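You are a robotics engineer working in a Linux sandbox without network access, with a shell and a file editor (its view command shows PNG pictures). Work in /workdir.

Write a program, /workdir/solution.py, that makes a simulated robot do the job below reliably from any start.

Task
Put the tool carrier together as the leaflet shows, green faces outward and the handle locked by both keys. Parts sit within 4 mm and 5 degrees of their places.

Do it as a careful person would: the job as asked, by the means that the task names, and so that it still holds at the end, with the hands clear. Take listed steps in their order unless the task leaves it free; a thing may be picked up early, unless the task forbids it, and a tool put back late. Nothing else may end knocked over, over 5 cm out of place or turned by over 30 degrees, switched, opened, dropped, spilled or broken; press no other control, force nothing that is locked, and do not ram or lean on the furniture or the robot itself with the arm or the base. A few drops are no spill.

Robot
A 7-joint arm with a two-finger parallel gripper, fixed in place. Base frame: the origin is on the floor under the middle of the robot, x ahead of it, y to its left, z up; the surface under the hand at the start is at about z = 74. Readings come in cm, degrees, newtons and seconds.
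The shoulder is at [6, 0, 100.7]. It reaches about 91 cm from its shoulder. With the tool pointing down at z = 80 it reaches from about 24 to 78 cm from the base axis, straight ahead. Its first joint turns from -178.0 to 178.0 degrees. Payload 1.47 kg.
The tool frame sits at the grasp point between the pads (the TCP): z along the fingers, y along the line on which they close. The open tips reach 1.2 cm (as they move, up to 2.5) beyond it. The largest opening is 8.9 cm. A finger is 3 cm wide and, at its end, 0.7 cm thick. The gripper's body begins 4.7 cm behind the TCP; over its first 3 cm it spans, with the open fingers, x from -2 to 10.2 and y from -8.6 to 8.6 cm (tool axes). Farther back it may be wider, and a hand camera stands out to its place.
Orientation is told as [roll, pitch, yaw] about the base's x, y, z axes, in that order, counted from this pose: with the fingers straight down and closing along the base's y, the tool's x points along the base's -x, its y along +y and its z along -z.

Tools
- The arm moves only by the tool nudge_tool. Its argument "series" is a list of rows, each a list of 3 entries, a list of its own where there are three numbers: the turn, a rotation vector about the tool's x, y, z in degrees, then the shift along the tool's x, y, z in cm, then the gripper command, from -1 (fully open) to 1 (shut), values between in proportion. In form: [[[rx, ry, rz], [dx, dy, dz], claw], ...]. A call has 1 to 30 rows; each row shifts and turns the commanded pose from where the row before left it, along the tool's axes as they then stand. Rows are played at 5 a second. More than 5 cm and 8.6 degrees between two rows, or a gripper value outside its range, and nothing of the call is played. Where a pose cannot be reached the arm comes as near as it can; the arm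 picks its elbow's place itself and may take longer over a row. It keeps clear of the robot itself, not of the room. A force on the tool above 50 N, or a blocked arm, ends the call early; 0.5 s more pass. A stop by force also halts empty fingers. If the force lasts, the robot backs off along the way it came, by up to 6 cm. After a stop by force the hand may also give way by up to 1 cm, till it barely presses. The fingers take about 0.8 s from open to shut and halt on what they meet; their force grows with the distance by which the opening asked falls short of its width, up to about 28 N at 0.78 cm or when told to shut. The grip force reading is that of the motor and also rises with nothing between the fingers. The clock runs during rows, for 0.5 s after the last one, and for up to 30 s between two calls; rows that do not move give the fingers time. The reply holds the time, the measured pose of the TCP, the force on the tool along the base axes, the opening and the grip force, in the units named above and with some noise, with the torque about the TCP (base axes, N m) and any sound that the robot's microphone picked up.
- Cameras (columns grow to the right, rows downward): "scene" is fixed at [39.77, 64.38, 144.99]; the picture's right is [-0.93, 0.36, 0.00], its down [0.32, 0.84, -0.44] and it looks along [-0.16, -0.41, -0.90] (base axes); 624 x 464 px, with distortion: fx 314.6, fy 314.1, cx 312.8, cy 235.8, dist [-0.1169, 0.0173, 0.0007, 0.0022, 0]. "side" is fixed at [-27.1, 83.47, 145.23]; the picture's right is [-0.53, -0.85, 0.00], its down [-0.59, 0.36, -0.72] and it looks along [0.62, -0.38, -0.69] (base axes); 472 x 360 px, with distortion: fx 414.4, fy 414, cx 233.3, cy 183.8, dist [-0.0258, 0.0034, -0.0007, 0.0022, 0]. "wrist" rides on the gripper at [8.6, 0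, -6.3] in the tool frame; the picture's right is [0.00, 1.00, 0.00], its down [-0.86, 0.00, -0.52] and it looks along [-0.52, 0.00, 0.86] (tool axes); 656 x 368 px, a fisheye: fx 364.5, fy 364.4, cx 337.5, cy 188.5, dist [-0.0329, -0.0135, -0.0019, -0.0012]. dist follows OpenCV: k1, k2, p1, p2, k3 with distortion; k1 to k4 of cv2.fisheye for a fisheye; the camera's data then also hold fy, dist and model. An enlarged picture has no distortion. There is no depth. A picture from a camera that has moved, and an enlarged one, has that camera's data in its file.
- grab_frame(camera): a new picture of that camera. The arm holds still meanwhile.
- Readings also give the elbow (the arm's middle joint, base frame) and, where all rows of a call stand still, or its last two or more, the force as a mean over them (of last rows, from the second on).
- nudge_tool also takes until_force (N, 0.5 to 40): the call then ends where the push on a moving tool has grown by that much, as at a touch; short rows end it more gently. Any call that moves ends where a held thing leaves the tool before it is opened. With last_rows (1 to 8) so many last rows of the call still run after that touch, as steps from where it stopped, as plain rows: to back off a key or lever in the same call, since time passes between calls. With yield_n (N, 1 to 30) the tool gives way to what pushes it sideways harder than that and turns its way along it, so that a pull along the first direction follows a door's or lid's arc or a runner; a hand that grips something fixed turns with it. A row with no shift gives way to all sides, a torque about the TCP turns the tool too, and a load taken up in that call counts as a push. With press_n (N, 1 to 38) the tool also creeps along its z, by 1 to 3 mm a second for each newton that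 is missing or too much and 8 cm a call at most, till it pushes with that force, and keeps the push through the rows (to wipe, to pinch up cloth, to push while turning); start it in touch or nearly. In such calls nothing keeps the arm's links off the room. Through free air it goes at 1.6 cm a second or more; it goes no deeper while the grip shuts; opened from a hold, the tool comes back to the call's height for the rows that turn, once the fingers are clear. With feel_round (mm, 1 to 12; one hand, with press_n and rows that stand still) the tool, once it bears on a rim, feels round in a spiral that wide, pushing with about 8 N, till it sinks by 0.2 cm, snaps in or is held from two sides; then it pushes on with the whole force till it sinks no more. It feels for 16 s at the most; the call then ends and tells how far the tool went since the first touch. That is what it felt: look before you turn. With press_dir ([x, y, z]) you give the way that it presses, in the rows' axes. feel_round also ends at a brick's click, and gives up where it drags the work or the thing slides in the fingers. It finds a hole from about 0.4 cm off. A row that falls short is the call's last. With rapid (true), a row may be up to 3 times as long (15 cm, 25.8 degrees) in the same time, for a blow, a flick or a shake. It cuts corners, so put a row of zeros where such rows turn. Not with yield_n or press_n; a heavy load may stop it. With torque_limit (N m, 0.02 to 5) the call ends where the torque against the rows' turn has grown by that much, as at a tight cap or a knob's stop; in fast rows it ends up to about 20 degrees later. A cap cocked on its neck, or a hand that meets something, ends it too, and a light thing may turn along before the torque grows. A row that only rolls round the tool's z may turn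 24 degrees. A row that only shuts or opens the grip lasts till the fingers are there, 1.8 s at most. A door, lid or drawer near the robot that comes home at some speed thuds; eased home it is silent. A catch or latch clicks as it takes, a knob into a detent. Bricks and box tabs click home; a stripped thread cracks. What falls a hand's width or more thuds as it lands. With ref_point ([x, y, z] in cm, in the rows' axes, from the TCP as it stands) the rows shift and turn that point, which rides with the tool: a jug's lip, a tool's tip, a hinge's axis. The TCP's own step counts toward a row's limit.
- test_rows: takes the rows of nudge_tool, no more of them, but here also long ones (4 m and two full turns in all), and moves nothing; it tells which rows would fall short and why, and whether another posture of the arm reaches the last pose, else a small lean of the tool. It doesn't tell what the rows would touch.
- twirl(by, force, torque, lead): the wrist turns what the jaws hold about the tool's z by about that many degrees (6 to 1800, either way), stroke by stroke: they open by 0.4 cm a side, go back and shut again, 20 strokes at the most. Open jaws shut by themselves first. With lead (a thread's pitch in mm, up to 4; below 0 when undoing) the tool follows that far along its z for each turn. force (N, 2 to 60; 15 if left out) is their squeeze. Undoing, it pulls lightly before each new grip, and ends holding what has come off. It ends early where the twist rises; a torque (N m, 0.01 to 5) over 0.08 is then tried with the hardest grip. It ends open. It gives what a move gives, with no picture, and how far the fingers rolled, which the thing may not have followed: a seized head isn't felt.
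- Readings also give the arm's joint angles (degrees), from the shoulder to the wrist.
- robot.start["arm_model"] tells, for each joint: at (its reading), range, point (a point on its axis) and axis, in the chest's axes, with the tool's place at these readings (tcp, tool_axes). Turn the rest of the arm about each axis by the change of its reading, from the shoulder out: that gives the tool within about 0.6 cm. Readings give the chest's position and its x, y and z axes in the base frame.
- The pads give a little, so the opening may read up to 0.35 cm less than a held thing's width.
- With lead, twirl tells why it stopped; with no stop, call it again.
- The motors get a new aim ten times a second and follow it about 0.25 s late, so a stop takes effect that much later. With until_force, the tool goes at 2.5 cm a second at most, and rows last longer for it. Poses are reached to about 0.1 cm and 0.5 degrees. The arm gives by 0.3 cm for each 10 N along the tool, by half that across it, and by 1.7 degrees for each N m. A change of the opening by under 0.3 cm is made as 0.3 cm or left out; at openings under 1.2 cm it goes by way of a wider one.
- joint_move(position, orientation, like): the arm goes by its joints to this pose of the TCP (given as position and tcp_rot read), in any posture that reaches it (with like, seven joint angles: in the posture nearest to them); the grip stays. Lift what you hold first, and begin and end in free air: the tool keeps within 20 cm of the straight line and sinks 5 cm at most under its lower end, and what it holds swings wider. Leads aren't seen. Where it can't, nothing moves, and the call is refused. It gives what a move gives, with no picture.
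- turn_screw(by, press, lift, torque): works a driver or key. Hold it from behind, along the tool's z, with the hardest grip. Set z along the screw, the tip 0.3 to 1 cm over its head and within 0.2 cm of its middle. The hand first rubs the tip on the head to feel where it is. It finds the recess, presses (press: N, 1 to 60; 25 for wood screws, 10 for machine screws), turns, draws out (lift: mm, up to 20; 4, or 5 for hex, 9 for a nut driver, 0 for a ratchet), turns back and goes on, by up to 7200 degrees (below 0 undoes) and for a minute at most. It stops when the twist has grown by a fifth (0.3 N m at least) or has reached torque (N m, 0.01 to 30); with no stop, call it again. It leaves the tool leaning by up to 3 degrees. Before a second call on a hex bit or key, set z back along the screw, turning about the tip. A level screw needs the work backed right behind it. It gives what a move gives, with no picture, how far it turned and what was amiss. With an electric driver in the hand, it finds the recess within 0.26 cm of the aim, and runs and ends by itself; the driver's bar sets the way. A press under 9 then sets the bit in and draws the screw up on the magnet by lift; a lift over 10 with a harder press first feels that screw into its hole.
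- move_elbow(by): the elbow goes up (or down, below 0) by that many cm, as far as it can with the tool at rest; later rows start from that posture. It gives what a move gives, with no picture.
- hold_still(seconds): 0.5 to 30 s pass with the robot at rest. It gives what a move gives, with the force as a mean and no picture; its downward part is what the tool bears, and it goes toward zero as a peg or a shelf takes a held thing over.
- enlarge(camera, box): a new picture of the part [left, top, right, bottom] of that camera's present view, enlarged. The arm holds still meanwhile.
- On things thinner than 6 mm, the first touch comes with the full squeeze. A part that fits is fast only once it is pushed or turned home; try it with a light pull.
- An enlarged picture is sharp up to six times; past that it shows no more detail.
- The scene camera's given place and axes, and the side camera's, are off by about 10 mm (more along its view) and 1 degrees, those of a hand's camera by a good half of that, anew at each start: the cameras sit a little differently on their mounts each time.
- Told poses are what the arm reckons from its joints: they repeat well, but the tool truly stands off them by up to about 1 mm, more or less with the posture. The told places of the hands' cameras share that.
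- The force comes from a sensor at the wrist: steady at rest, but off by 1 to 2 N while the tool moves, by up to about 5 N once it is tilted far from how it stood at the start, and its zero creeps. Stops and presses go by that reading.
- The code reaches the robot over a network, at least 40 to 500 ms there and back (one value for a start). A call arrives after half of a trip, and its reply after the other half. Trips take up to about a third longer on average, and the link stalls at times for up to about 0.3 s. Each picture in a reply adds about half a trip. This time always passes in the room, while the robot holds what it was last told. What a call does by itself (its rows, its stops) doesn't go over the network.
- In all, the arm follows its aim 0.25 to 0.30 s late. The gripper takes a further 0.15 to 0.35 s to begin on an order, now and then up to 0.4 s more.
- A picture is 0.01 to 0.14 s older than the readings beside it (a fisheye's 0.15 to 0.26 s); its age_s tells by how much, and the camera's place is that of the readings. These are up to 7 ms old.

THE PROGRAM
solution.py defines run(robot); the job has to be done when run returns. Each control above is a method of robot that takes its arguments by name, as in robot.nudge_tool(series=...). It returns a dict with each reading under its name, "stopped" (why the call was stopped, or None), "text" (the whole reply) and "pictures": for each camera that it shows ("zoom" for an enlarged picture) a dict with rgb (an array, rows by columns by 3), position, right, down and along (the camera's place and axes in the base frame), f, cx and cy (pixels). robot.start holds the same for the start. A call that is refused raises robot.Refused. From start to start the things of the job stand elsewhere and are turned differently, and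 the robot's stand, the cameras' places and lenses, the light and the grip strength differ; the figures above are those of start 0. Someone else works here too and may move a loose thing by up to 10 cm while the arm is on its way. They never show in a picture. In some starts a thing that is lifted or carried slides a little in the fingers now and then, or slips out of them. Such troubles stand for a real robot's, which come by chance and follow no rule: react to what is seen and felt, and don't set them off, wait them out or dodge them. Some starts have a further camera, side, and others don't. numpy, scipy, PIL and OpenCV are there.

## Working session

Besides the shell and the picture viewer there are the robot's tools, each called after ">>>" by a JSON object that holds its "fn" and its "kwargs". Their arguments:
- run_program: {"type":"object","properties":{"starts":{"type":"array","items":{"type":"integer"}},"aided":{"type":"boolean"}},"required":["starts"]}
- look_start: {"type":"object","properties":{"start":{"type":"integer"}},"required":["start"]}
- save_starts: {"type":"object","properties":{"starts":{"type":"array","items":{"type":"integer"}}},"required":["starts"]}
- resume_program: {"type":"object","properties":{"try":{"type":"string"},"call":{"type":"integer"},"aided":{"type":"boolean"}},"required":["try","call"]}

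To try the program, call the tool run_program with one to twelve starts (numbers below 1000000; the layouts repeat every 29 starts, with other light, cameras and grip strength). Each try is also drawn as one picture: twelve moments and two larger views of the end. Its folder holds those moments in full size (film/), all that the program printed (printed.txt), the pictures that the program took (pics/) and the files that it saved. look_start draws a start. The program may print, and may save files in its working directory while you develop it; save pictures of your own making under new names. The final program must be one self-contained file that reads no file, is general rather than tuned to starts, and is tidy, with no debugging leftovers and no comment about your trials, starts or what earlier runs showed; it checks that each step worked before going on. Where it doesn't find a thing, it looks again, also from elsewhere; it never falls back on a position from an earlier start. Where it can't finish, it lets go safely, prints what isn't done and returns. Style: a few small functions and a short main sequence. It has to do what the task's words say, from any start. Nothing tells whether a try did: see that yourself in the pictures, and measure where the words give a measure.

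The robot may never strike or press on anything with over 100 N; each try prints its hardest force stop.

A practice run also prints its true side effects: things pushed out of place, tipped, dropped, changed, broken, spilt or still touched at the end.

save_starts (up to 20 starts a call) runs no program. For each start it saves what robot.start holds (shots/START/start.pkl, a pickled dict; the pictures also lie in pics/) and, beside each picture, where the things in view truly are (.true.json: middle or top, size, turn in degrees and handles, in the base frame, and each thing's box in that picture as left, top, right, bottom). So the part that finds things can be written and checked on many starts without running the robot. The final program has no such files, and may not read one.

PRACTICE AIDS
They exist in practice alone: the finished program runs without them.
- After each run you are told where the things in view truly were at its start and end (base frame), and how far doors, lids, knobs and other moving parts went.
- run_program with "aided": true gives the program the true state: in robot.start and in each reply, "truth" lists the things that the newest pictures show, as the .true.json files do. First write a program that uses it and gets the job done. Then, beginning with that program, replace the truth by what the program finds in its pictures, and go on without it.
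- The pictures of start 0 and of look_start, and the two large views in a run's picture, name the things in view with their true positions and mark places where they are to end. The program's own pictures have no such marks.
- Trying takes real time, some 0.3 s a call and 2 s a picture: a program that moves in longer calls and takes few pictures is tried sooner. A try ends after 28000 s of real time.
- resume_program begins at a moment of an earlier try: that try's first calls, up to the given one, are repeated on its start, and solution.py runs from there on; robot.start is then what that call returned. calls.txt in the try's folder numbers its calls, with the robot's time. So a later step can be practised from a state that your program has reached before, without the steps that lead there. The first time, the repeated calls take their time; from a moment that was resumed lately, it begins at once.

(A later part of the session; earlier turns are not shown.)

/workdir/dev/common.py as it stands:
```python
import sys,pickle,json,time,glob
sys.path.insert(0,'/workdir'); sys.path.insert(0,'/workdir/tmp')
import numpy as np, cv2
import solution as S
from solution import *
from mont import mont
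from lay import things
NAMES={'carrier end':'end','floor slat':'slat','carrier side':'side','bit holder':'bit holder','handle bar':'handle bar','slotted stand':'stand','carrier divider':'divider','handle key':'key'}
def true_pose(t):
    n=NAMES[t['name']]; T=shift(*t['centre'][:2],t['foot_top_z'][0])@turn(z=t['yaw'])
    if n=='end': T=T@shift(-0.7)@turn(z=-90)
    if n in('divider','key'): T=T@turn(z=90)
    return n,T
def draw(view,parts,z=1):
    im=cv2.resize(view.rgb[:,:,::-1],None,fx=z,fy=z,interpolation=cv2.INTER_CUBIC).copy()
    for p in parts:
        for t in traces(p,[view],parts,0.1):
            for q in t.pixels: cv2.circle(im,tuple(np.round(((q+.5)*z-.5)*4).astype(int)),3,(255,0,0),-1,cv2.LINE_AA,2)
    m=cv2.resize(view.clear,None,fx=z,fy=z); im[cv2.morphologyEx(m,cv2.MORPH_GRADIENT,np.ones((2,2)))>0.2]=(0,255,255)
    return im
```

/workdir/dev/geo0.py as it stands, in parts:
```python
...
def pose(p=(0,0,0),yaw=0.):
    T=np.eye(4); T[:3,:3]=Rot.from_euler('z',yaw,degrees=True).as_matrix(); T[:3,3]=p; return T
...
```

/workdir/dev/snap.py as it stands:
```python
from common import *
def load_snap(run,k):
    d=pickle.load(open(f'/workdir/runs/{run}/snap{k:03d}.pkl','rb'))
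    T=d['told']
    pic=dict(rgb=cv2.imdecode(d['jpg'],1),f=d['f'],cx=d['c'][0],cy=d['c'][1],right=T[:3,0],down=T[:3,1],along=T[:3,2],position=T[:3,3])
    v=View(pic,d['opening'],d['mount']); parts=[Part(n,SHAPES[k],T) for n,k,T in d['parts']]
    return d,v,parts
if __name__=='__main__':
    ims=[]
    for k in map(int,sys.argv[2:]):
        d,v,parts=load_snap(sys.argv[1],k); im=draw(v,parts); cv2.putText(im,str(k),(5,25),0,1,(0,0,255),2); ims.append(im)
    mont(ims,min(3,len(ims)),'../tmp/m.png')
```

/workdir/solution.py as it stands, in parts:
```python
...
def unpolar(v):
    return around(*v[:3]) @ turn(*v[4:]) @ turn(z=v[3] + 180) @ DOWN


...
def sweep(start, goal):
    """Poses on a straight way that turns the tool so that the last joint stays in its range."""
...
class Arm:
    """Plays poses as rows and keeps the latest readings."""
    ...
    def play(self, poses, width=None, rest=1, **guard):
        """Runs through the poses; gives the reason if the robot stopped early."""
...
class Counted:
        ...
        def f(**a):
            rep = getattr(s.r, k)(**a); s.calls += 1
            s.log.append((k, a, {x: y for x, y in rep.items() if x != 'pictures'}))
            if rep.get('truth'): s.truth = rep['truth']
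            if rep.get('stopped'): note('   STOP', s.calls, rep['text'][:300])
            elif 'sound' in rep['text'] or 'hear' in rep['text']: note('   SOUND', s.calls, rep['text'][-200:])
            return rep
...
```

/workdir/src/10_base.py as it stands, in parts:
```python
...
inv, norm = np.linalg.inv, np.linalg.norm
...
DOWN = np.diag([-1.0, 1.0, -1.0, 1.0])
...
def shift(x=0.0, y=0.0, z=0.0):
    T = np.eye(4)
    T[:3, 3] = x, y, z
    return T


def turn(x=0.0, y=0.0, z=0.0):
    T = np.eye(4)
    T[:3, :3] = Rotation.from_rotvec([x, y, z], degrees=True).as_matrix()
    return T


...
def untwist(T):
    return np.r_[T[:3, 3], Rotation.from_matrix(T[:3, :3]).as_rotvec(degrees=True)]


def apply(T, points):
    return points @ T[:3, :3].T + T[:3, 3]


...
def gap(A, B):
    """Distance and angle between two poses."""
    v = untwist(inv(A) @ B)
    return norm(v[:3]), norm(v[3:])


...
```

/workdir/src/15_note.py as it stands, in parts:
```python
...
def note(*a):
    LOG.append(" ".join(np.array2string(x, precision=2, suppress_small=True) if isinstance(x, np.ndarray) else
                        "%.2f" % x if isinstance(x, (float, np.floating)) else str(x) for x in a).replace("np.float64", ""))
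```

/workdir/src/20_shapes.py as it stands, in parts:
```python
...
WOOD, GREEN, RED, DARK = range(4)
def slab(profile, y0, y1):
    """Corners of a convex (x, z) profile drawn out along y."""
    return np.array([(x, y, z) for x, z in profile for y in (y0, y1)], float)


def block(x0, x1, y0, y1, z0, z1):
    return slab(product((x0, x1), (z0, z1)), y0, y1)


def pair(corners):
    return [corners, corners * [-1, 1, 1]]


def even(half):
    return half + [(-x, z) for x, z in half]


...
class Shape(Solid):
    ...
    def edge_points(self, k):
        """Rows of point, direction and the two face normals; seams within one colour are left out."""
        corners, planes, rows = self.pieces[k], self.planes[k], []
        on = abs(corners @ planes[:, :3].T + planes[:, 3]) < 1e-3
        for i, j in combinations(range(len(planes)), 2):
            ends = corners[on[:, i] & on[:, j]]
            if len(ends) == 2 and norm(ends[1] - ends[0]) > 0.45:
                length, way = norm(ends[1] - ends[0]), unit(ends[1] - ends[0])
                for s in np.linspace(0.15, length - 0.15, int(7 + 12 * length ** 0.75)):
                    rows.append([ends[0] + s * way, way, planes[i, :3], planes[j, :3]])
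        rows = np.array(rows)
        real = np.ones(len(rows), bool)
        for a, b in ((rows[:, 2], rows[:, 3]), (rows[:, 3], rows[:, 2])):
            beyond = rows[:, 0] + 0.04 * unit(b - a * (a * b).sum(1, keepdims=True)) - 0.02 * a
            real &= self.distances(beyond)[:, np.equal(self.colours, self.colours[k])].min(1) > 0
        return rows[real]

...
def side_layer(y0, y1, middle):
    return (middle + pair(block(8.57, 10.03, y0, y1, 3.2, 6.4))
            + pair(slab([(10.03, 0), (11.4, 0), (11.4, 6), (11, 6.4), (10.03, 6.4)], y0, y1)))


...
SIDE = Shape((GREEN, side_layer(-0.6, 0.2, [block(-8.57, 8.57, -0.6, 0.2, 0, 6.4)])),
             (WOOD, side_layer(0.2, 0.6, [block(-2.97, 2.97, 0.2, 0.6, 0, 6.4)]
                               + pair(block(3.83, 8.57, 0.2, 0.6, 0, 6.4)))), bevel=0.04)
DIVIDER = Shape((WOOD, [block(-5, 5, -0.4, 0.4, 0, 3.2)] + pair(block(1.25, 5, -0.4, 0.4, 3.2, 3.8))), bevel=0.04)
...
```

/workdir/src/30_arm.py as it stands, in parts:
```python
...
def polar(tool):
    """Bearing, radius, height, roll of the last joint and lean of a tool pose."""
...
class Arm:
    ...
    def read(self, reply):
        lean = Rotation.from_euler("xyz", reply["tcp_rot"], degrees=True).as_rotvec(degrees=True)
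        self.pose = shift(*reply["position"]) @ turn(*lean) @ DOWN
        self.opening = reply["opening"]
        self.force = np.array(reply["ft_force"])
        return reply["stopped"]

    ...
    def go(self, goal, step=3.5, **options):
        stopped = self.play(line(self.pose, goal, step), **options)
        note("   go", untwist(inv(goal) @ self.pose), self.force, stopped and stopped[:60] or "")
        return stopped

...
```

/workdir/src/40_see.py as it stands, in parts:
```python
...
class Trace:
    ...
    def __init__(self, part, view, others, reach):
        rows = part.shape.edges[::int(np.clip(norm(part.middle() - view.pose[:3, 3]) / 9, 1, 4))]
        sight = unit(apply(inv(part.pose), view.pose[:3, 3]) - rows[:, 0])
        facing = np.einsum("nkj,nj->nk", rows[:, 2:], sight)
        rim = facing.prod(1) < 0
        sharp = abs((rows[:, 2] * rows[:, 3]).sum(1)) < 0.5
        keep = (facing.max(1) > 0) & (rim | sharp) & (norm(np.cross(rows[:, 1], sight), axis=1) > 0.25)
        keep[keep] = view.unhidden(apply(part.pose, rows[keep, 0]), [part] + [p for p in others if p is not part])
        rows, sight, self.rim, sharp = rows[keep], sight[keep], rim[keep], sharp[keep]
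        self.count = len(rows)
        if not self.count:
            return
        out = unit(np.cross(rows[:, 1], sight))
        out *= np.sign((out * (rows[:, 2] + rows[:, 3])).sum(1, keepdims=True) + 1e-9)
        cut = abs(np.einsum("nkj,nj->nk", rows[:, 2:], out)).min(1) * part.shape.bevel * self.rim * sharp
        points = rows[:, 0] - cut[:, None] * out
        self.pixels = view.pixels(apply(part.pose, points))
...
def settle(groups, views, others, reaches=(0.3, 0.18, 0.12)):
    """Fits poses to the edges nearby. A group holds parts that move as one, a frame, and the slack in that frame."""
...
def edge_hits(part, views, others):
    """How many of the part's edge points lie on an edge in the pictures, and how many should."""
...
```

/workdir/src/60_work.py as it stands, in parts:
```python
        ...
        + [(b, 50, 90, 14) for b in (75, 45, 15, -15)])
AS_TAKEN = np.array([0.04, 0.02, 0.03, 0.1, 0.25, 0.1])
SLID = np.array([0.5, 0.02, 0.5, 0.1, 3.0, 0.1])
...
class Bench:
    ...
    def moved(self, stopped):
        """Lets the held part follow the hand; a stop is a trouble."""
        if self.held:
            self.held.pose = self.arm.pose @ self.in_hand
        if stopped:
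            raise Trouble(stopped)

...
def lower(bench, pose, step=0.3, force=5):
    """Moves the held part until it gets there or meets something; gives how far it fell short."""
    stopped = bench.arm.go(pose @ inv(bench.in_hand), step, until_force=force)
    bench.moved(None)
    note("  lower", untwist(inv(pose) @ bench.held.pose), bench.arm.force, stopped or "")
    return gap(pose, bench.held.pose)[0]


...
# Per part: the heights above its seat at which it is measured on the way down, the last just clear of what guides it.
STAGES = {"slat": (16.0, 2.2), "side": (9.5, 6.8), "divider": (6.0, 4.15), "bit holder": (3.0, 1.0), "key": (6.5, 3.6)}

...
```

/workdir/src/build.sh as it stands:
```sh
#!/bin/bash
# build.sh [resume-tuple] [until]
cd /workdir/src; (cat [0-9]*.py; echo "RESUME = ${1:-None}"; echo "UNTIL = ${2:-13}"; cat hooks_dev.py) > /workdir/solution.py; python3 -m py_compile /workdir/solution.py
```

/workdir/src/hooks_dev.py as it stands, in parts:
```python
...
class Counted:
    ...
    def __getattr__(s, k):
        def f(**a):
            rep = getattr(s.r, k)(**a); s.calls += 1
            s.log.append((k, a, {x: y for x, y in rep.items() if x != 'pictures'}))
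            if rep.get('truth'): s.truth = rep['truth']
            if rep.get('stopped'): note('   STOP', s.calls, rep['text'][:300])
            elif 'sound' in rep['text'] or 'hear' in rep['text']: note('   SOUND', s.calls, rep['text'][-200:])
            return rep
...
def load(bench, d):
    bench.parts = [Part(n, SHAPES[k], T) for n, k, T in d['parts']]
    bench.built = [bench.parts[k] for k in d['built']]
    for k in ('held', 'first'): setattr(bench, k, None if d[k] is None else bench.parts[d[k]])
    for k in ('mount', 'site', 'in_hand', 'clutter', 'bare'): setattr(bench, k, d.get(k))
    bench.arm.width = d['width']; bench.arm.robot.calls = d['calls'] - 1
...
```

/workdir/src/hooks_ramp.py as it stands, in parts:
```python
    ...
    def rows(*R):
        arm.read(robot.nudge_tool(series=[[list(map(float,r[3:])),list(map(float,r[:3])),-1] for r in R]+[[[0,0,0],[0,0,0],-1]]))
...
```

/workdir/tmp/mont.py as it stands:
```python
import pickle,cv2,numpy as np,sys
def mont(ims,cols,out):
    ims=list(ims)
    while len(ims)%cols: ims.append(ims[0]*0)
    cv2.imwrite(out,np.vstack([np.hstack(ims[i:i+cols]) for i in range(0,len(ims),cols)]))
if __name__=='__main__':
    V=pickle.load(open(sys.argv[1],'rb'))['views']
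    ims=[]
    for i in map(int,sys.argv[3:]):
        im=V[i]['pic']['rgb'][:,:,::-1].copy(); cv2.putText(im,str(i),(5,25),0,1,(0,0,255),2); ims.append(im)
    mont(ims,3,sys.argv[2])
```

View /workdir/tmp/m.png

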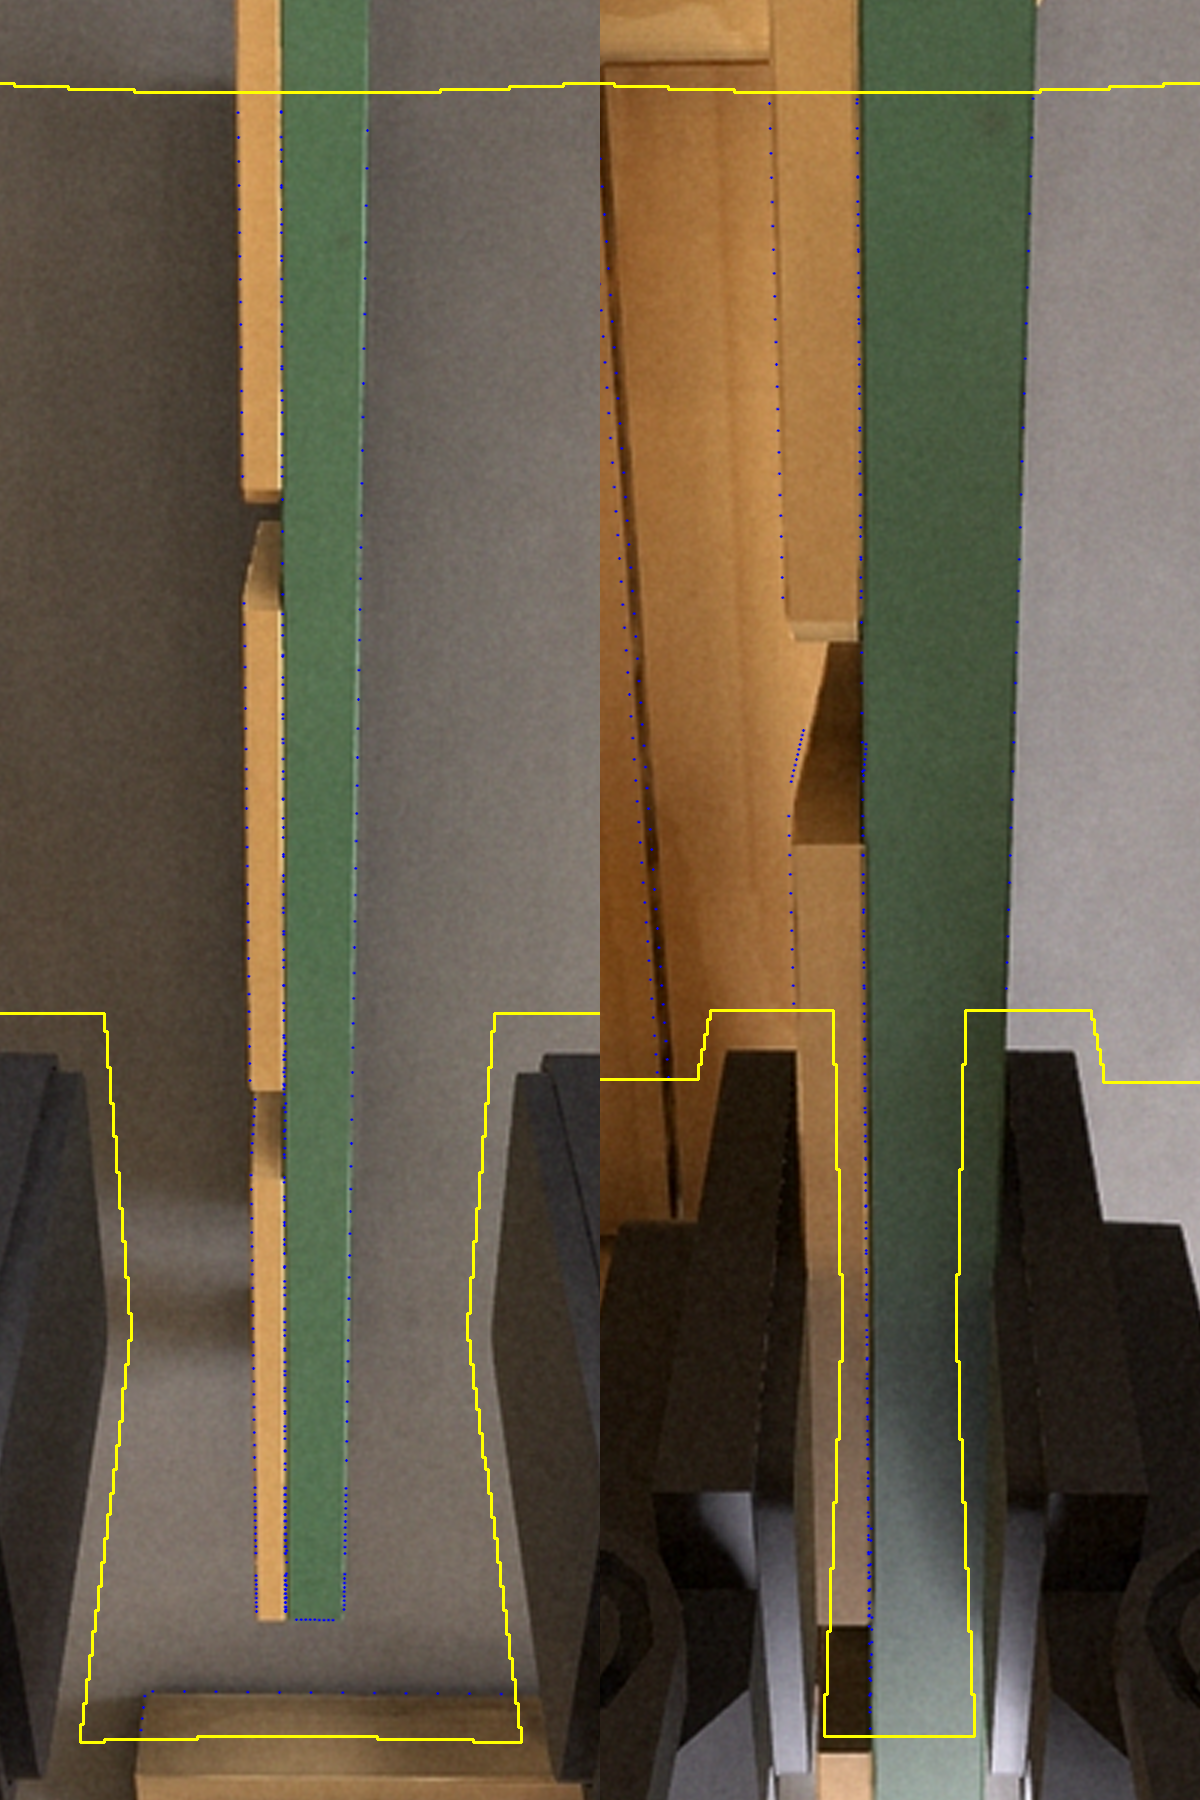

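```bash
cd /workdir/dev; cat >> snap.py <<'E'
def back(v,pose,px,axis,val):
    T=inv(pose)@v.pose; r=T[:3,:3]@np.r_[(np.array(px)-v.centre)/v.focus,1]; o=T[:3,3]
    return o+r*(val-o[axis])/r[axis]
E
python3 - <<'E'
from snap import *
np.set_printoptions(precision=3,suppress=True)
def px(x,y,dx): return ((x-dx+700+.5)/3-.5,(y+100+.5)/3-.5)
d,v,parts=load_snap('014_start0',4); p=parts[d['held']]
print('eye',apply(inv(p.pose),v.pose[:3,3]))
for n,q in dict(neartop=(820,622),nearbot=(820,640),fartop=(830,845),g2a=(840,1626),g2b=(840,1753)).items(): print(n,back(v,p.pose,px(*q,600),2,6.4))
print('wall',[back(v,p.pose,px(*q,600),1,0.6) for q in ((795,800),(828,642))])
d,v,parts=load_snap('014_start0',3); p=[p for p in parts if p.name=='side'][0]
print('eye',apply(inv(p.pose),v.pose[:3,3]))
for n,q in dict(neartop=(260,490),nearbot=(260,502),wallbot=(270,521),fartop=(260,610),g2a=(265,1091),g2b=(265,1178),end=(270,1619)).items(): print(n,back(v,p.pose,px(*q,0),2,6.4),back(v,p.pose,px(*q,0),2,0))
E
```

```text
eye [ 5.209  0.016 13.997]
neartop [3.854 0.408 6.4  ]
nearbot [3.762 0.41  6.4  ]
fartop [2.654 0.375 6.4  ]
g2a [-2.915  0.394  6.4  ]
g2b [-4.098  0.409  6.4  ]
wall [array([2.731, 0.6  , 5.819]), array([2.796, 0.6  , 1.416])]
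eye [-13.446   8.139  21.814]
neartop [-11.969   7.909   6.4  ] [-11.357   7.814   0.   ]
nearbot [-11.854   7.924   6.4  ] [-11.193   7.835   0.   ]
wallbot [-11.683   8.047   6.4  ] [-10.951   8.01    0.   ]
fartop [-10.781   8.059   6.4  ] [-9.675  8.026  0.   ]
g2a [-5.238  8.819  6.4  ] [-1.83   9.101  0.   ]
g2b [-4.073  8.968  6.4  ] [-0.182  9.312  0.   ]
end [2.828 9.918 6.4  ] [ 9.585 10.656  0.   ]
```

```bash
cd /workdir/src; python3 - <<'E'
def sub(f,a,b,n=1):
    s=open(f).read(); assert s.count(a)>=1,(f,a); open(f,'w').write(s.replace(a,b,n))
sub('20_shapes.py',"""             (WOOD, side_layer(0.2, 0.6, [block(-2.97, 2.97, 0.2, 0.6, 0, 6.4)]
                               + pair(block(3.83, 8.57, 0.2, 0.6, 0, 6.4)))), bevel=0.04)""",
"""             (WOOD, side_layer(0.2, 0.6, [slab(even([(2.97, 0), (2.97, 6.23), (2.8, 6.4)]), 0.2, 0.6)]
                               + pair(slab([(3.83, 0), (3.83, 6.23), (4, 6.4), (8.57, 6.4), (8.57, 0)], 0.2, 0.6)))),
             bevel=0.04)""")
sub('20_shapes.py',"norm(ends[1] - ends[0]) > 0.45","norm(ends[1] - ends[0]) > 0.38")
sub('20_shapes.py',"np.linspace(0.15, length - 0.15,","np.linspace(0.12, length - 0.12,")
sub('40_see.py',"""        sharp = abs((rows[:, 2] * rows[:, 3]).sum(1)) < 0.5
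        keep = (facing.max(1) > 0) & (rim | sharp) &""","""        flatness = abs((rows[:, 2] * rows[:, 3]).sum(1))
        keep = (facing.max(1) > 0) & (rim | (flatness < 0.75)) &""")
sub('40_see.py',"rim[keep], sharp[keep]","rim[keep], flatness[keep] < 0.5")
sub('60_work.py',"AS_TAKEN = np.array([0.04, 0.02, 0.03, 0.1, 0.25, 0.1])","AS_TAKEN = np.array([0.08, 0.02, 0.03, 0.1, 0.25, 0.1])")
sub('60_work.py','''    stopped = bench.arm.go(pose @ inv(bench.in_hand), step, until_force=force)
    bench.moved(None)
    note("  lower", untwist(inv(pose) @ bench.held.pose), bench.arm.force, stopped or "")
    return gap(pose, bench.held.pose)[0]
''','''    short = np.inf
    while True:
        stopped = bench.arm.go(pose @ inv(bench.in_hand), step, until_force=force)
        bench.moved(None)
        note("  lower", untwist(inv(pose) @ bench.held.pose), bench.arm.force, bool(stopped))
        before, short = short, gap(pose, bench.held.pose)[0]
        if not stopped or short < 0.2 or short > before - 0.1:
            return short
        force = 9
''')
sub('60_work.py','"side": (9.5, 6.8)','"side": (9.0, 3.5)')
sub('hooks_dev.py',"rep['text'][:300])","rep['stopped'][:60])")
E
./build.sh "('013_start0',5)" 13; cd ../dev;  python3 t_det.py 010_start0 010_start12 010_start23 2>&1 | tail -40; python3 - <<'E'
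from snap import *
np.set_printoptions(precision=2,suppress=True)
for k in (4,5,6):
    d,v,parts=load_snap('014_start0',k); p=parts[d['held']]; b=p.pose; F=v.tool@shift(z=1.5)
    settle([([p],F,AS_TAKEN)],[v],parts); print(untwist(inv(F)@p.pose@inv(b)@F),edge_hits(p,[v],parts))
    settle([([p],F,SLID)],[v],parts); print(untwist(inv(F)@p.pose@inv(b)@F),edge_hits(p,[v],parts))
E
```

```text
010_start0 spots 1190 [-0.03  0.58  0.23 -0.39 -0.43 -0.12] edges [-0.01  0.6   0.29 -0.32 -0.44 -0.09] t 2 8 1
    10 0.11/-1 0.08/-0 0.11/-0 0.09/0 0.05/-0 0.11/-0 0.09/-0 0.14/0 0.06/0 0.05/0
     side [.93, .87]  end [.86, .87]  stand [.85]  slat [.86, .85, .76]  handle bar [.83]  bit holder [.77]
010_start12 spots 859 [ 0.15 -0.35  0.98 -0.39  0.04  0.18] edges [ 0.19 -0.38  0.95 -0.43  0.01  0.22] t 2 8 1
    10 0.07/-0 0.05/-0 0.08/-0 0.12/0 0.07/0 0.08/0 0.02/-0 0.02/0 0.05/0 0.08/0
     side [.91, .87]  end [.85, .87]  stand [.87]  slat [.79, .91, .86]  handle bar [.82]  bit holder [.86]
010_start23 spots 940 [ 0.02  0.05 -0.46 -0.35  0.   -0.16] edges [ 0.08  0.08 -0.47 -0.3  -0.05 -0.16] t 2 8 1
    10 0.12/-0 0.17/1 0.10/0 0.16/-1 0.07/0 0.13/-0 0.18/0 0.13/-0 0.09/0 0.16/1
     side [.8, .85]  end [.88, .82]  stand [.77]  slat [.82, .84, .87]  handle bar [.85]  bit holder [.82]
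[-0.11  0.01 -0.01  0.    0.03  0.01] (np.float64(211.22056805193426), np.float64(257.6))
[-0.13  0.01 -0.    0.   -0.08  0.  ] (np.float64(211.66132764816285), np.float64(257.6))
[-0.09  0.   -0.01 -0.    0.01  0.  ] (np.float64(199.3323929283768), np.float64(257.6))
[-0.13 -0.    0.   -0.   -0.42  0.  ] (np.float64(199.81262509524822), np.float64(256.6))
[-0.1   0.   -0.01 -0.    0.03 -0.  ] (np.float64(211.6331212759018), np.float64(257.6))
[-0.1   0.   -0.03 -0.    0.05 -0.  ] (np.float64(211.60528122782705), np.float64(257.6))
```

>>> {"fn": "resume_program", "kwargs": {"try": "013_start0", "call": 157, "aided": true}}

```text
start 0: the program ran to its end; ended at 578 s after 70 calls; force stops 0; side effects: none; picture: runs/015_start0/film.png
truly, at the start (base frame, cm): carrier end middle [33.3, 57.9, 81.5], turned -47.0 degrees; carrier end middle [57.6, 35.9, 81.5], turned -138.0 degrees; floor slat middle [47.7, 54.7, 74.7], turned 54.0 degrees; floor slat middle [51.4, 45.2, 74.7], turned 48.0 degrees; floor slat middle [51.0, 17.9, 74.7], turned -40.0 degrees; carrier side middle [31.4, 69.1, 77.2], turned 61.0 degrees; carrier divider middle [21.4, 45.0, 76.4], turned 61.0 degrees; handle key middle [29.1, 40.8, 77.3], turned 61.0 degrees; carrier side middle [19.4, 67.8, 77.2], turned -127.0 degrees; carrier divider middle [23.8, 49.2, 76.4], turned 61.0 degrees; handle key middle [31.5, 45.0, 77.3], turned 61.0 degrees; bit holder middle [38.1, 34.5, 74.8], turned -141.0 degrees; handle bar middle [16.9, 76.4, 75.1], turned 50.0 degrees; slotted stand middle [24.7, 46.0, 74.9], turned -29.0 degrees
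truly, at the end (base frame, cm): carrier end middle [64.8, 21.5, 81.5], turned 138.0 degrees; carrier end middle [52.0, 33.1, 81.5], turned -42.0 degrees; floor slat middle [60.4, 29.6, 75.9], turned -42.0 degrees; floor slat middle [56.3, 25.1, 75.9], turned -42.0 degrees; floor slat middle [58.4, 27.4, 75.9], turned 138.0 degrees; carrier side middle [61.9, 31.2, 77.2], turned 138.0 degrees; carrier divider middle [21.4, 45.0, 76.4], turned 61.0 degrees; handle key middle [29.1, 40.8, 77.3], turned 61.0 degrees; carrier side middle [54.9, 23.4, 77.2], turned -42.0 degrees; carrier divider middle [23.8, 49.2, 76.4], turned 61.0 degrees; handle key middle [31.5, 45.0, 77.3], turned 61.0 degrees; bit holder middle [38.1, 34.5, 74.8], turned -141.0 degrees; handle bar middle [16.9, 76.4, 75.1], turned 50.0 degrees; slotted stand middle [24.7, 46.0, 74.9], turned -29.0 degrees
e "solution.py", line 1018, in pick
    raise Trouble(f"the {part.name} is not in the fingers")
<run_path>.Trouble: the divider is not in the fingers
```

```bash
cd /workdir; grep -v '^   go' runs/015_start0/log.txt | grep -v 'inspect slat' | tail -n +10 | cut -c1-150
```

```text
pick side 0.02 [-1.44  0.    6.36] 10.00 3.20 0 [70.   72.27 80.39 -8.77 -1.52 -9.88]
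  sight side 0.90 [-0.04 -0.02 -0.    0.   -0.   -0.04] #3
  grip 1.20 [-0.1  0.  -0.3] [ 0.02  0.   -0.04  0.22 -0.1  -0.11]
   slid? [204.67 210.57] [ 0.    0.   -0.08  0.   -0.41  0.  ]
  measure 0.79 [-0.12  0.07 -0.01  0.03  0.03  0.1 ] carrier [-0.06  0.   -0.02 -0.    0.    0.12] #4
   truth carrier side [-0.11  0.02  0.13] tilt 0 z [0.04 0.11]
   slid? [216.44 213.9 ] [-0.04 -0.    0.01 -0.   -1.05 -0.01]
  measure 0.83 [ 0.02 -0.   -0.01  0.   -0.04 -0.02] carrier [-0.02 -0.03  0.   -0.    0.   -0.21] #5
   truth carrier side [-0.05 -0.02  0.01] tilt 0 z [ 0.05 -0.03]
  lower [-0.12 -0.05  0.09 -0.06  0.01  0.24] [ 0.1 -0.2  0.3] False
  inspect end 0.83 moved [ 0.11 -0.03 -0.    0.01 -0.01 -0.44] off [ 0.   -0.02  0.    0.04 -0.04 -0.6 ]
  inspect end 0.88 moved [-0.   -0.02 -0.   -0.01  0.01 -0.45] off [ 0.   -0.02  0.01 -0.09  0.05 -0.77]
  inspect side 0.92 moved [-0.07 -0.11 -0.02 -0.22 -0.04  0.32] off [-0.09 -0.05 -0.02 -0.22 -0.04  0.  ] #6
== state 6 call 199 cpu 3
pick side 0.13 [0.44 0.   6.36] 10.00 2.10 0 [ 78.95  68.82  80.4  -25.46  -4.31  -9.04]
  sight side 0.91 [ 0.01  0.01 -0.    0.    0.    0.02] #7
  grip 1.20 [0.3 0.3 0.3] [-0.01 -0.04  0.   -0.09 -0.02  0.02]
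   slid? [216.08 204.44] [-0.07  0.   -0.13 -0.   -2.63  0.01]
  measure 0.82 [-0.15  0.03 -0.02  0.    0.02  0.06] carrier [-0.08 -0.    0.01 -0.    0.01  0.06] #8
   truth carrier side [ 0.02 -0.04  0.03] tilt 0 z [0.04 0.03]
   slid? [207.45 220.89] [ 0.   -0.    0.02  0.    0.09 -0.  ]
  measure 0.83 [-0.03 -0.01 -0.01 -0.01 -0.04  0.01] carrier [-0.02  0.01  0.02 -0.    0.   -0.06] #9
   truth carrier side [-0.05  0.03 -0.04] tilt 0 z [-0.02  0.04]
  lower [ 0.15  0.03  0.07 -0.01 -0.01 -0.26] [ 0.5 -0.1 -0.7] False
  inspect end 0.85 moved [ 0.08  0.03 -0.    0.02 -0.    0.71] off [-0.   -0.01  0.    0.05 -0.05  0.02]
  inspect end 0.87 moved [-0.05 -0.   -0.   -0.01  0.    0.93] off [ 0.   -0.01  0.01 -0.1   0.05  0.08]
  inspect side 0.92 moved [ 0.11 -0.04  0.    0.09 -0.06 -0.04] off [-0.   -0.02 -0.01 -0.13 -0.09 -0.12]
  inspect side 0.92 moved [ 0.08  0.12 -0.01  0.24  0.04  0.1 ] off [ 0.03  0.05 -0.    0.24  0.04  0.02] #10
== state 7 call 220 cpu 4
pick divider 1.60 [-3.06  0.    4.58] 25.00 2.80 0 [  74.64   48.29   79.1  -103.57  -24.3     5.87]
  sight divider 0.72 [-0.02  0.01 -0.01 -0.05  0.01  0.15] #11
  grip 0.00 [ 0.   0.1 -0.8] [  7.9    0.02 -16.68  -0.16   0.01   0.04]
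Traceback (most recent call last):
  File "solution.py", line 1322, in run
    do_step(bench, step); save(bench, step + 1)
    ~~~~~~~^^^^^^^^^^^^^
  File "solution.py", line 1271, in do_step
    drop_in(bench, step)
    ~~~~~~~^^^^^^^^^^^^^
  File "solution.py", line 1219, in drop_in
    flip = pick(bench, part, shift(z=above) @ seat(bench, step), tips)
  File "solution.py", line 1018, in pick
    raise Trouble(f"the {part.name} is not in the fingers")
<run_path>.Trouble: the divider is not in the fingers
```

```bash
cd /workdir; grep -n -A12 'pick side 0.02' runs/015_start0/log.txt | cut -c1-140; grep -B8 'lower \[' runs/015_start0/log.txt | tail -22 | cut -c1-140;  grep -A6 'pick divider' runs/015_start0/log.txt | cut -c1-200; python3 - <<'E'
import pickle
L=pickle.load(open('/workdir/runs/015_start0/calls.pkl','rb'))
for i,(k,a,r) in enumerate(L):
    if i>61: print(i,k,len(a.get('series',[])),r.get('position'),r.get('tcp_rot'),r.get('opening'),r.get('joint angles'), r['text'].split('chest axes')[-1][55:400])
E
```

```text
24:pick side 0.02 [-1.44  0.    6.36] 10.00 3.20 0 [70.   72.27 80.39 -8.77 -1.52 -9.88]
25-  sight side 0.90 [-0.04 -0.02 -0.    0.   -0.   -0.04] #3
26-   go [-0.02 -0.01  0.01  0.22 -0.2  -0.11] [ 0.  -0.1  0.2] 
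27-   go [ 0.01  0.01 -0.03  0.22 -0.1  -0.11] [ 0.  -0.3 -0.2] 
28-  grip 1.20 [-0.1  0.  -0.3] [ 0.02  0.   -0.04  0.22 -0.1  -0.11]
29-   go [-0.01  0.01  0.05 -0.   -0.   -0.  ] [-0.2 -0.4 -0.6] 
30-   slid? [204.67 210.57] [ 0.    0.   -0.08  0.   -0.41  0.  ]
31-  measure 0.79 [-0.12  0.07 -0.01  0.03  0.03  0.1 ] carrier [-0.06  0.   -0.02 -0.    0.    0.12] #4
32-   truth carrier side [-0.11  0.02  0.13] tilt 0 z [0.04 0.11]
33-   go [-0.01  0.1  -0.08 -0.06 -0.17 -0.01] [ 0.4 -0.6 -0.3] 
34-   go [ 0.   -0.04  0.01 -0.06 -0.17 -0.01] [ 0.5 -0.4 -0.5] 
35-   slid? [216.44 213.9 ] [-0.04 -0.    0.01 -0.   -1.05 -0.01]
36-  measure 0.83 [ 0.02 -0.   -0.01  0.   -0.04 -0.02] carrier [-0.02 -0.03  0.   -0.    0.   -0.21] #5
   go [ 0.03  0.02 -0.04  0.27  0.02  0.08] [ 0.  -0.2  0. ] 
  lower [-0.03 -0.04  0.04 -0.27  0.02 -0.08] [ 0.  -0.2  0. ] False
--
   go [-0.01  0.1  -0.08 -0.06 -0.17 -0.01] [ 0.4 -0.6 -0.3] 
   go [ 0.   -0.04  0.01 -0.06 -0.17 -0.01] [ 0.5 -0.4 -0.5] 
   slid? [216.44 213.9 ] [-0.04 -0.    0.01 -0.   -1.05 -0.01]
  measure 0.83 [ 0.02 -0.   -0.01  0.   -0.04 -0.02] carrier [-0.02 -0.03  0.   -0.    0.   -0.21] #5
   truth carrier side [-0.05 -0.02  0.01] tilt 0 z [ 0.05 -0.03]
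   go [-0.02 -0.02  0.04  0.08 -0.11 -0.25] [-0.2 -0.5 -0.7] 
   go [ 0.09  0.02 -0.04 -0.   -0.11 -0.35] [ 0.1 -0.1 -0.6] 
   go [-0.1   0.05 -0.11 -0.02 -0.01 -0.25] [ 0.1 -0.2  0.3] 
  lower [-0.12 -0.05  0.09 -0.06  0.01  0.24] [ 0.1 -0.2  0.3] False
--
   go [-0.06  0.06 -0.04 -0.02  0.03  0.2 ] [ 0.6 -0.1 -0.6] 
   go [ 0.05 -0.08 -0.02 -0.04 -0.07  0.3 ] [ 0.7 -0.3 -0.8] 
   slid? [207.45 220.89] [ 0.   -0.    0.02  0.    0.09 -0.  ]
  measure 0.83 [-0.03 -0.01 -0.01 -0.01 -0.04  0.01] carrier [-0.02  0.01  0.02 -0.    0.   -0.06] #9
   truth carrier side [-0.05  0.03 -0.04] tilt 0 z [-0.02  0.04]
   go [ 0.07 -0.02  0.01 -0.04 -0.01  0.25] [ 0.6 -0.9 -0.4] 
   go [-0.    0.01  0.07 -0.02 -0.01  0.16] [ 0.2 -0.6 -0.9] 
   go [-0.13  0.03 -0.1  -0.04 -0.01  0.25] [ 0.5 -0.1 -0.7] 
  lower [ 0.15  0.03  0.07 -0.01 -0.01 -0.26] [ 0.5 -0.1 -0.7] False
pick divider 1.60 [-3.06  0.    4.58] 25.00 2.80 0 [  74.64   48.29   79.1  -103.57  -24.3     5.87]
  sight divider 0.72 [-0.02  0.01 -0.01 -0.05  0.01  0.15] #11
   go [  7.05  -0.   -14.86  -0.16   0.01   0.04] [ 0.  -0.2 -0.6] 
   go [  7.9    0.01 -16.68  -0.16   0.01   0.04] [ 0.3  0.  -0.6] 
  grip 0.00 [ 0.   0.1 -0.8] [  7.9    0.02 -16.68  -0.16   0.01   0.04]
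Traceback (most recent call last):
  File "solution.py", line 1322, in run
62 enlarge 0 None None None None 
63 nudge_tool 27 [18.88, 46.5, 98.33] [0.2, 25.1, 151.1] 2.79 [116.4, 115.5, -151.8, 97.5, 87.9, 138.0, 52.4] 
64 enlarge 0 None None None None 
65 nudge_tool 6 [18.89, 46.54, 98.2] [0.2, 25.0, 151.2] 2.79 [116.5, 115.6, -151.6, 97.6, 88.0, 138.0, 52.4] 
66 nudge_tool 30 [18.88, 46.52, 97.53] [0.2, 25.0, 151.2] 2.79 [115.5, 117.2, -153.0, 98.4, 89.7, 139.1, 52.8] 
67 nudge_tool 10 [18.88, 46.53, 97.55] [0.2, 25.0, 151.2] 2.79 [115.5, 117.1, -153.0, 98.3, 89.7, 139.1, 52.8] 
68 nudge_tool 1 [18.88, 46.52, 97.55] [0.2, 25.0, 151.2] 0.0 [115.5, 117.2, -153.0, 98.3, 89.7, 139.1, 52.8] 
69 nudge_tool 1 [18.88, 46.52, 97.55] [0.2, 25.0, 151.2] 2.79 [115.5, 117.2, -153.0, 98.3, 89.7, 139.1, 52.8] 
```

```bash
cd /workdir/dev; python3 - <<'E'
from common import *
np.set_printoptions(precision=3,suppress=True,linewidth=200)
def P(r): return shift(*r['position'])@turn(*Rotation.from_euler('xyz',r['tcp_rot'],degrees=True).as_rotvec(degrees=True))@DOWN
D=[]
for run in ('013_start0','015_start0'):
    L=[c for c in pickle.load(open(f'/workdir/runs/{run}/calls.pkl','rb')) if c[0]=='nudge_tool']
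    d=[]
    for (_,_,r0),(k,a,r) in zip(L,L[1:]):
        C=P(r0)
        for row in a['series']: C=C@shift(*row[1])@turn(*row[0])
        mv=norm(C[:3,3]-P(r0)[:3,3])
        if mv<0.001: continue
        d.append(P(r)[:3,3]-C[:3,3] if mv<8 and gap(C,P(r0))[1]<2 and not r['stopped'] and gap(C,P(r))[0]<.5 else np.full(3,np.nan))
    D+=d
D=np.array(D); ok=~np.isnan(D[:-1,0]+D[1:,0])
print(ok.sum(),np.nanstd(D,0),np.nanmean(D,0),[np.corrcoef(D[:-1][ok,i],D[1:][ok,i])[0,1] for i in range(3)])
L=pickle.load(open('/workdir/runs/015_start0/calls.pkl','rb'))
for i,(k,a,r) in enumerate(L):
    if k=='nudge_tool' and len(a['series'])>12: print(i,len(a['series']),np.round(polar(P(r))).astype(int),np.round(r['joint angles']).astype(int),np.round(r['elbow']))
print(pickle.load(open('/workdir/shots/0/start.pkl','rb'))['arm_model'])
E
```

```text
37 [0.048 0.034 0.04 ] [0.006 0.002 0.005] [np.float64(-0.25956655585481664), np.float64(-0.3870657246643823), np.float64(-0.24589474673610778)]
0 27 [ 32  64  87 -75   0   0] [ 65  51 -51  76  40  71  55] [ 20.  21. 117.]
1 18 [ 32  64  79 -75   0   0] [ 64  57 -48  79  44  63  53] [ 21.  22. 114.]
4 18 [ 27  61 102 -34  -8 -13] [ 79  28 -62  92  20  62  22] [ 14.  15. 125.]
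6 19 [ 23  53 100  40  26 -31] [ 84 -12 -65 130  34  31 -72] [ 10.  -5. 130.]
8 16 [37 56 93 11  0  0] [ 81  31 -55  97  27  67 -28] [ 13.  17. 124.]
17 18 [ 27  61 102 -34  -8 -12] [ 82  34 -70  91  28  64  18] [ 13.  17. 124.]
19 19 [ 23  53 100  40  25 -31] [ 94 -20 -74 131  19  28 -62] [ 12.  -8. 129.]
21 25 [ 70  72  88  -9  -1 -10] [ 94  59 -48  58  42  68  -8] [  8.  27. 113.]
27 27 [ 28  64  89 109   9   3] [  48   48  -39   67   37   80 -128] [ 25.  16. 117.]
34 26 [ 28  64  80 110   9   3] [  48   54  -36   72   40   70 -132] [ 26.  17. 115.]
38 30 [ 27  61 102 -34  -8 -13] [ 86  42 -80  90  39  68  12] [ 12.  20. 122.]
40 19 [ 23  53 100  39  25 -31] [ 128   10 -116  127   60   45  -88] [  8.   5. 130.]
42 26 [ 79  69  88 -25  -4  -9] [118  62 -68  71  56  70   2] [ -2.  26. 112.]
48 29 [ 25  54  89 112   9   4] [  70   36  -60   99   41   73 -140] [ 17.  16. 123.]
55 25 [ 25  54  80 112   9   4] [  67   43  -54  103   49   65 -146] [ 19.  19. 120.]
59 30 [ 27  61 102 -33  -8 -12] [ 87  54 -92  89  53  77   4] [ 12.  24. 118.]
61 19 [ 23  53 100  40  25 -31] [ 111   23 -104  126   71   56  -94] [  7.  11. 128.]
63 27 [  75   48   98 -103  -24    6] [ 116  116 -152   98   88  138   52] [-4. 27. 92.]
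66 30 [  75   48   98 -103  -24    6] [ 116  117 -153   98   90  139   53] [-4. 27. 92.]
{'at': [71.3, 1.66, 0.82, 89.52, 0.0, 88.84, -107.89], 'range': [[-175.0, 175.0], [-116.0, 118.0], [-175.0, 175.0], [-3.0, 181.0], [-175.0, 175.0], [-95.0, 178.0], [-175.0, 175.0]], 'point': [[6.0, 0.0, 0.0], [6.0, 0.0, 0.0], [6.27, 0.81, 29.29], [7.88, 5.8, 29.14], [18.45, 38.54, 36.17], [18.45, 38.54, 36.17], [20.78, 45.77, 26.47]], 'axis': [[0.0, 0.0, 1.0], [-0.9472, 0.3206, 0.0], [0.0093, 0.0275, 0.9996], [-0.9517, 0.3071, 0.0004], [0.3071, 0.9515, -0.0207], [-0.9517, 0.3071, 0.0005], [-0.0006, -0.0003, -1.0]], 'slides': [False, False, False, False, False, False, False], 'tcp': [20.77, 45.77, 11.49], 'tool_axes': [[-1.0, 0.0, 0.0006], [0.0, 1.0, -0.0003], [-0.0006, -0.0003, -1.0]]}
```

```bash
cd /workdir/src; cat > hooks_elbow.py <<'E'
def run(robot):
    arm=Arm(robot); f=open('log.txt','w'); last={}
    def show(tag,r): 
        arm.read(r); arm.aim=arm.pose; last.update(r)
        print(tag,r['time'],np.round(polar(arm.pose)).astype(int),np.round(r['joint angles']).astype(int),np.round(r['elbow']),r['text'].split('chest axes')[-1][55:300].strip(),file=f)
    def go(*v):
        arm.play(sweep(arm.pose,unpolar(v))); show('go',robot.hold_still(seconds=0.5))
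    def up(): show('  up',robot.move_elbow(by=30))
    def jm():
        b,_,_,roll=polar(arm.pose)[:4]
        try: show('  jm',robot.joint_move(position=last['position'],orientation=last['tcp_rot'],like=[b,20,0,90,0,70,-roll]))
        except robot.Refused as e: print('  refused',e,file=f)
    go(-20,48,112,0,0,0); up(); go(80,48,112,0,0,0); jm()
    go(-20,40,112,0,0,0); up(); go(80,40,105,0,0,0); jm()
    go(0,53,100,40,25,-31); up(); go(70,53,100,40,25,-31); jm()
    go(0,65,100,40,0,0); up(); go(70,60,100,-100,0,0); jm()
    go(-10,35,100,0,0,0); go(30,65,100,0,0,0); up();  go(90,35,100,0,0,0); go(60,65,100,0,0,0); jm()
    f.close()
E
cat [0-9]*.py hooks_elbow.py > ../solution.py
```

```text
(no output)
```

>>> {"fn": "run_program", "kwargs": {"starts": [0], "aided": true}}

```text
start 0: the program ran to its end; ended at 93 s after 35 calls; force stops 0; side effects: none; picture: runs/016_start0/film.png
truly, at the start (base frame, cm): carrier end middle [33.3, 57.9, 81.5], turned -47.0 degrees; carrier end middle [57.6, 35.9, 81.5], turned -138.0 degrees; floor slat middle [47.7, 54.7, 74.7], turned 54.0 degrees; floor slat middle [51.4, 45.2, 74.7], turned 48.0 degrees; floor slat middle [51.0, 17.9, 74.7], turned -40.0 degrees; carrier side middle [31.4, 69.1, 77.2], turned 61.0 degrees; carrier divider middle [21.4, 45.0, 76.4], turned 61.0 degrees; handle key middle [29.1, 40.8, 77.3], turned 61.0 degrees; carrier side middle [19.4, 67.8, 77.2], turned -127.0 degrees; carrier divider middle [23.8, 49.2, 76.4], turned 61.0 degrees; handle key middle [31.5, 45.0, 77.3], turned 61.0 degrees; bit holder middle [38.1, 34.5, 74.8], turned -141.0 degrees; handle bar middle [16.9, 76.4, 75.1], turned 50.0 degrees; slotted stand middle [24.7, 46.0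, 74.9], turned -29.0 degrees
truly, at the end (base frame, cm): carrier end middle [33.3, 57.9, 81.5], turned -47.0 degrees; carrier end middle [57.6, 35.9, 81.5], turned -138.0 degrees; floor slat middle [47.7, 54.7, 74.7], turned 54.0 degrees; floor slat middle [51.4, 45.2, 74.7], turned 48.0 degrees; floor slat middle [51.0, 17.9, 74.7], turned -40.0 degrees; carrier side middle [31.4, 69.1, 77.2], turned 61.0 degrees; carrier divider middle [21.4, 45.0, 76.4], turned 61.0 degrees; handle key middle [29.1, 40.8, 77.3], turned 61.0 degrees; carrier side middle [19.4, 67.8, 77.2], turned -127.0 degrees; carrier divider middle [23.8, 49.2, 76.4], turned 61.0 degrees; handle key middle [31.5, 45.0, 77.3], turned 61.0 degrees; bit holder middle [38.1, 34.5, 74.8], turned -141.0 degrees; handle bar middle [16.9, 76.4, 75.1], turned 50.0 degrees; slotted stand middle [24.7, 46.0, 74.9], turned -29.0 degrees; carrier leaflet middle [59.5, 76.2, 87.3], turned -47.0 degrees
```

```bash
cd /workdir; cat runs/016_start0/log.txt
```

```text
go 9.5 [-20  48 112   0   0   0] [ 18   2 -39  90   1  88  -1] [ 12.  -2. 130.] 
  up 10.8 [-20  48 112   0   0   0] [ 18   2 -39  90   1  88  -1] [ 12.  -2. 130.] 
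go 18.4 [ 80  48 112   0   0   0] [64  2 16 90  0 89  1] [  7.   6. 130.] 
  jm 19.9 [ 80  48 112   0   0   0] [64  2 16 90  0 89  1] [  7.   6. 130.] 
go 27.3 [-20  40 112   0   0   0] [ 17 -17 -30 106  -9  89   8] [  3.  -4. 130.] 
  up 28.6 [-20  40 112   0   0   0] [ 17 -17 -30 106  -9  89   8] [  3.  -4. 130.] 
go 36.1 [ 80  40 105   0   0   0] [ 63 -16  15 119   4  76  -4] [  3.  -2. 130.] 
  jm 37.5 [ 80  40 105   0   0   0] [ 76 -16   3 119   1  76  -1] [  5.  -3. 130.] 
go 43.9 [  0  53 100  40  25 -31] [ 73 -26 -75 132   6  26 -52] [  7. -13. 128.] 
  up 45.7 [  0  53 100  40  25 -31] [ 47  -9 -52 129  40  33 -76] [  8.  -4. 130.] 
go 51.7 [ 70  53 100  40  25 -31] [ 79  -5 -16 128  47  37 -81] [  8.   2. 130.] 
  jm 52.9 [ 70  53 100  40  25 -31] [ 79  -5 -16 128  47  37 -81] [  8.   2. 130.] 
go 59.3 [  0  65 100  40   0   0] [ 18  43 -34  55  23  87 -50] [ 29.   4. 119.] 
  up 60.7 [  0  65 100  40   0   0] [ 13  41 -24  55  16  86 -47] [ 29.   3. 120.] 
go 67.0 [  70   60  100 -100    0    0] [76 26 -9 77  4 77 98] [ 11.  17. 125.] 
  jm 68.2 [  70   60  100 -100    0    0] [74 26 -6 77  2 77 99] [ 11.  17. 125.] 
go 74.5 [-10  35 100   0   0   0] [ 42 -35 -43 134 -24  75  22] [ -2. -12. 127.] 
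go 79.7 [ 30  65 100   0   0   0] [ 48  44 -36  55  24  87 -10] [ 24.  15. 119.] 
  up 81.1 [ 30  65 100   0   0   0] [ 44  42 -26  55  17  86  -7] [ 24.  14. 120.] 
go 86.8 [ 90  35 100   0   0   0] [ 88 -25   1 135   0  69   0] [  6.  -8. 130.] 
go 91.6 [ 60  65 100   0   0   0] [ 67  40 -12  56   8  85  -3] [ 16.  20. 120.] 
  jm 93.1 [ 60  65 100   0   0   0] [60 39 -1 56  0 85  0] [ 17.  20. 120.] 
```

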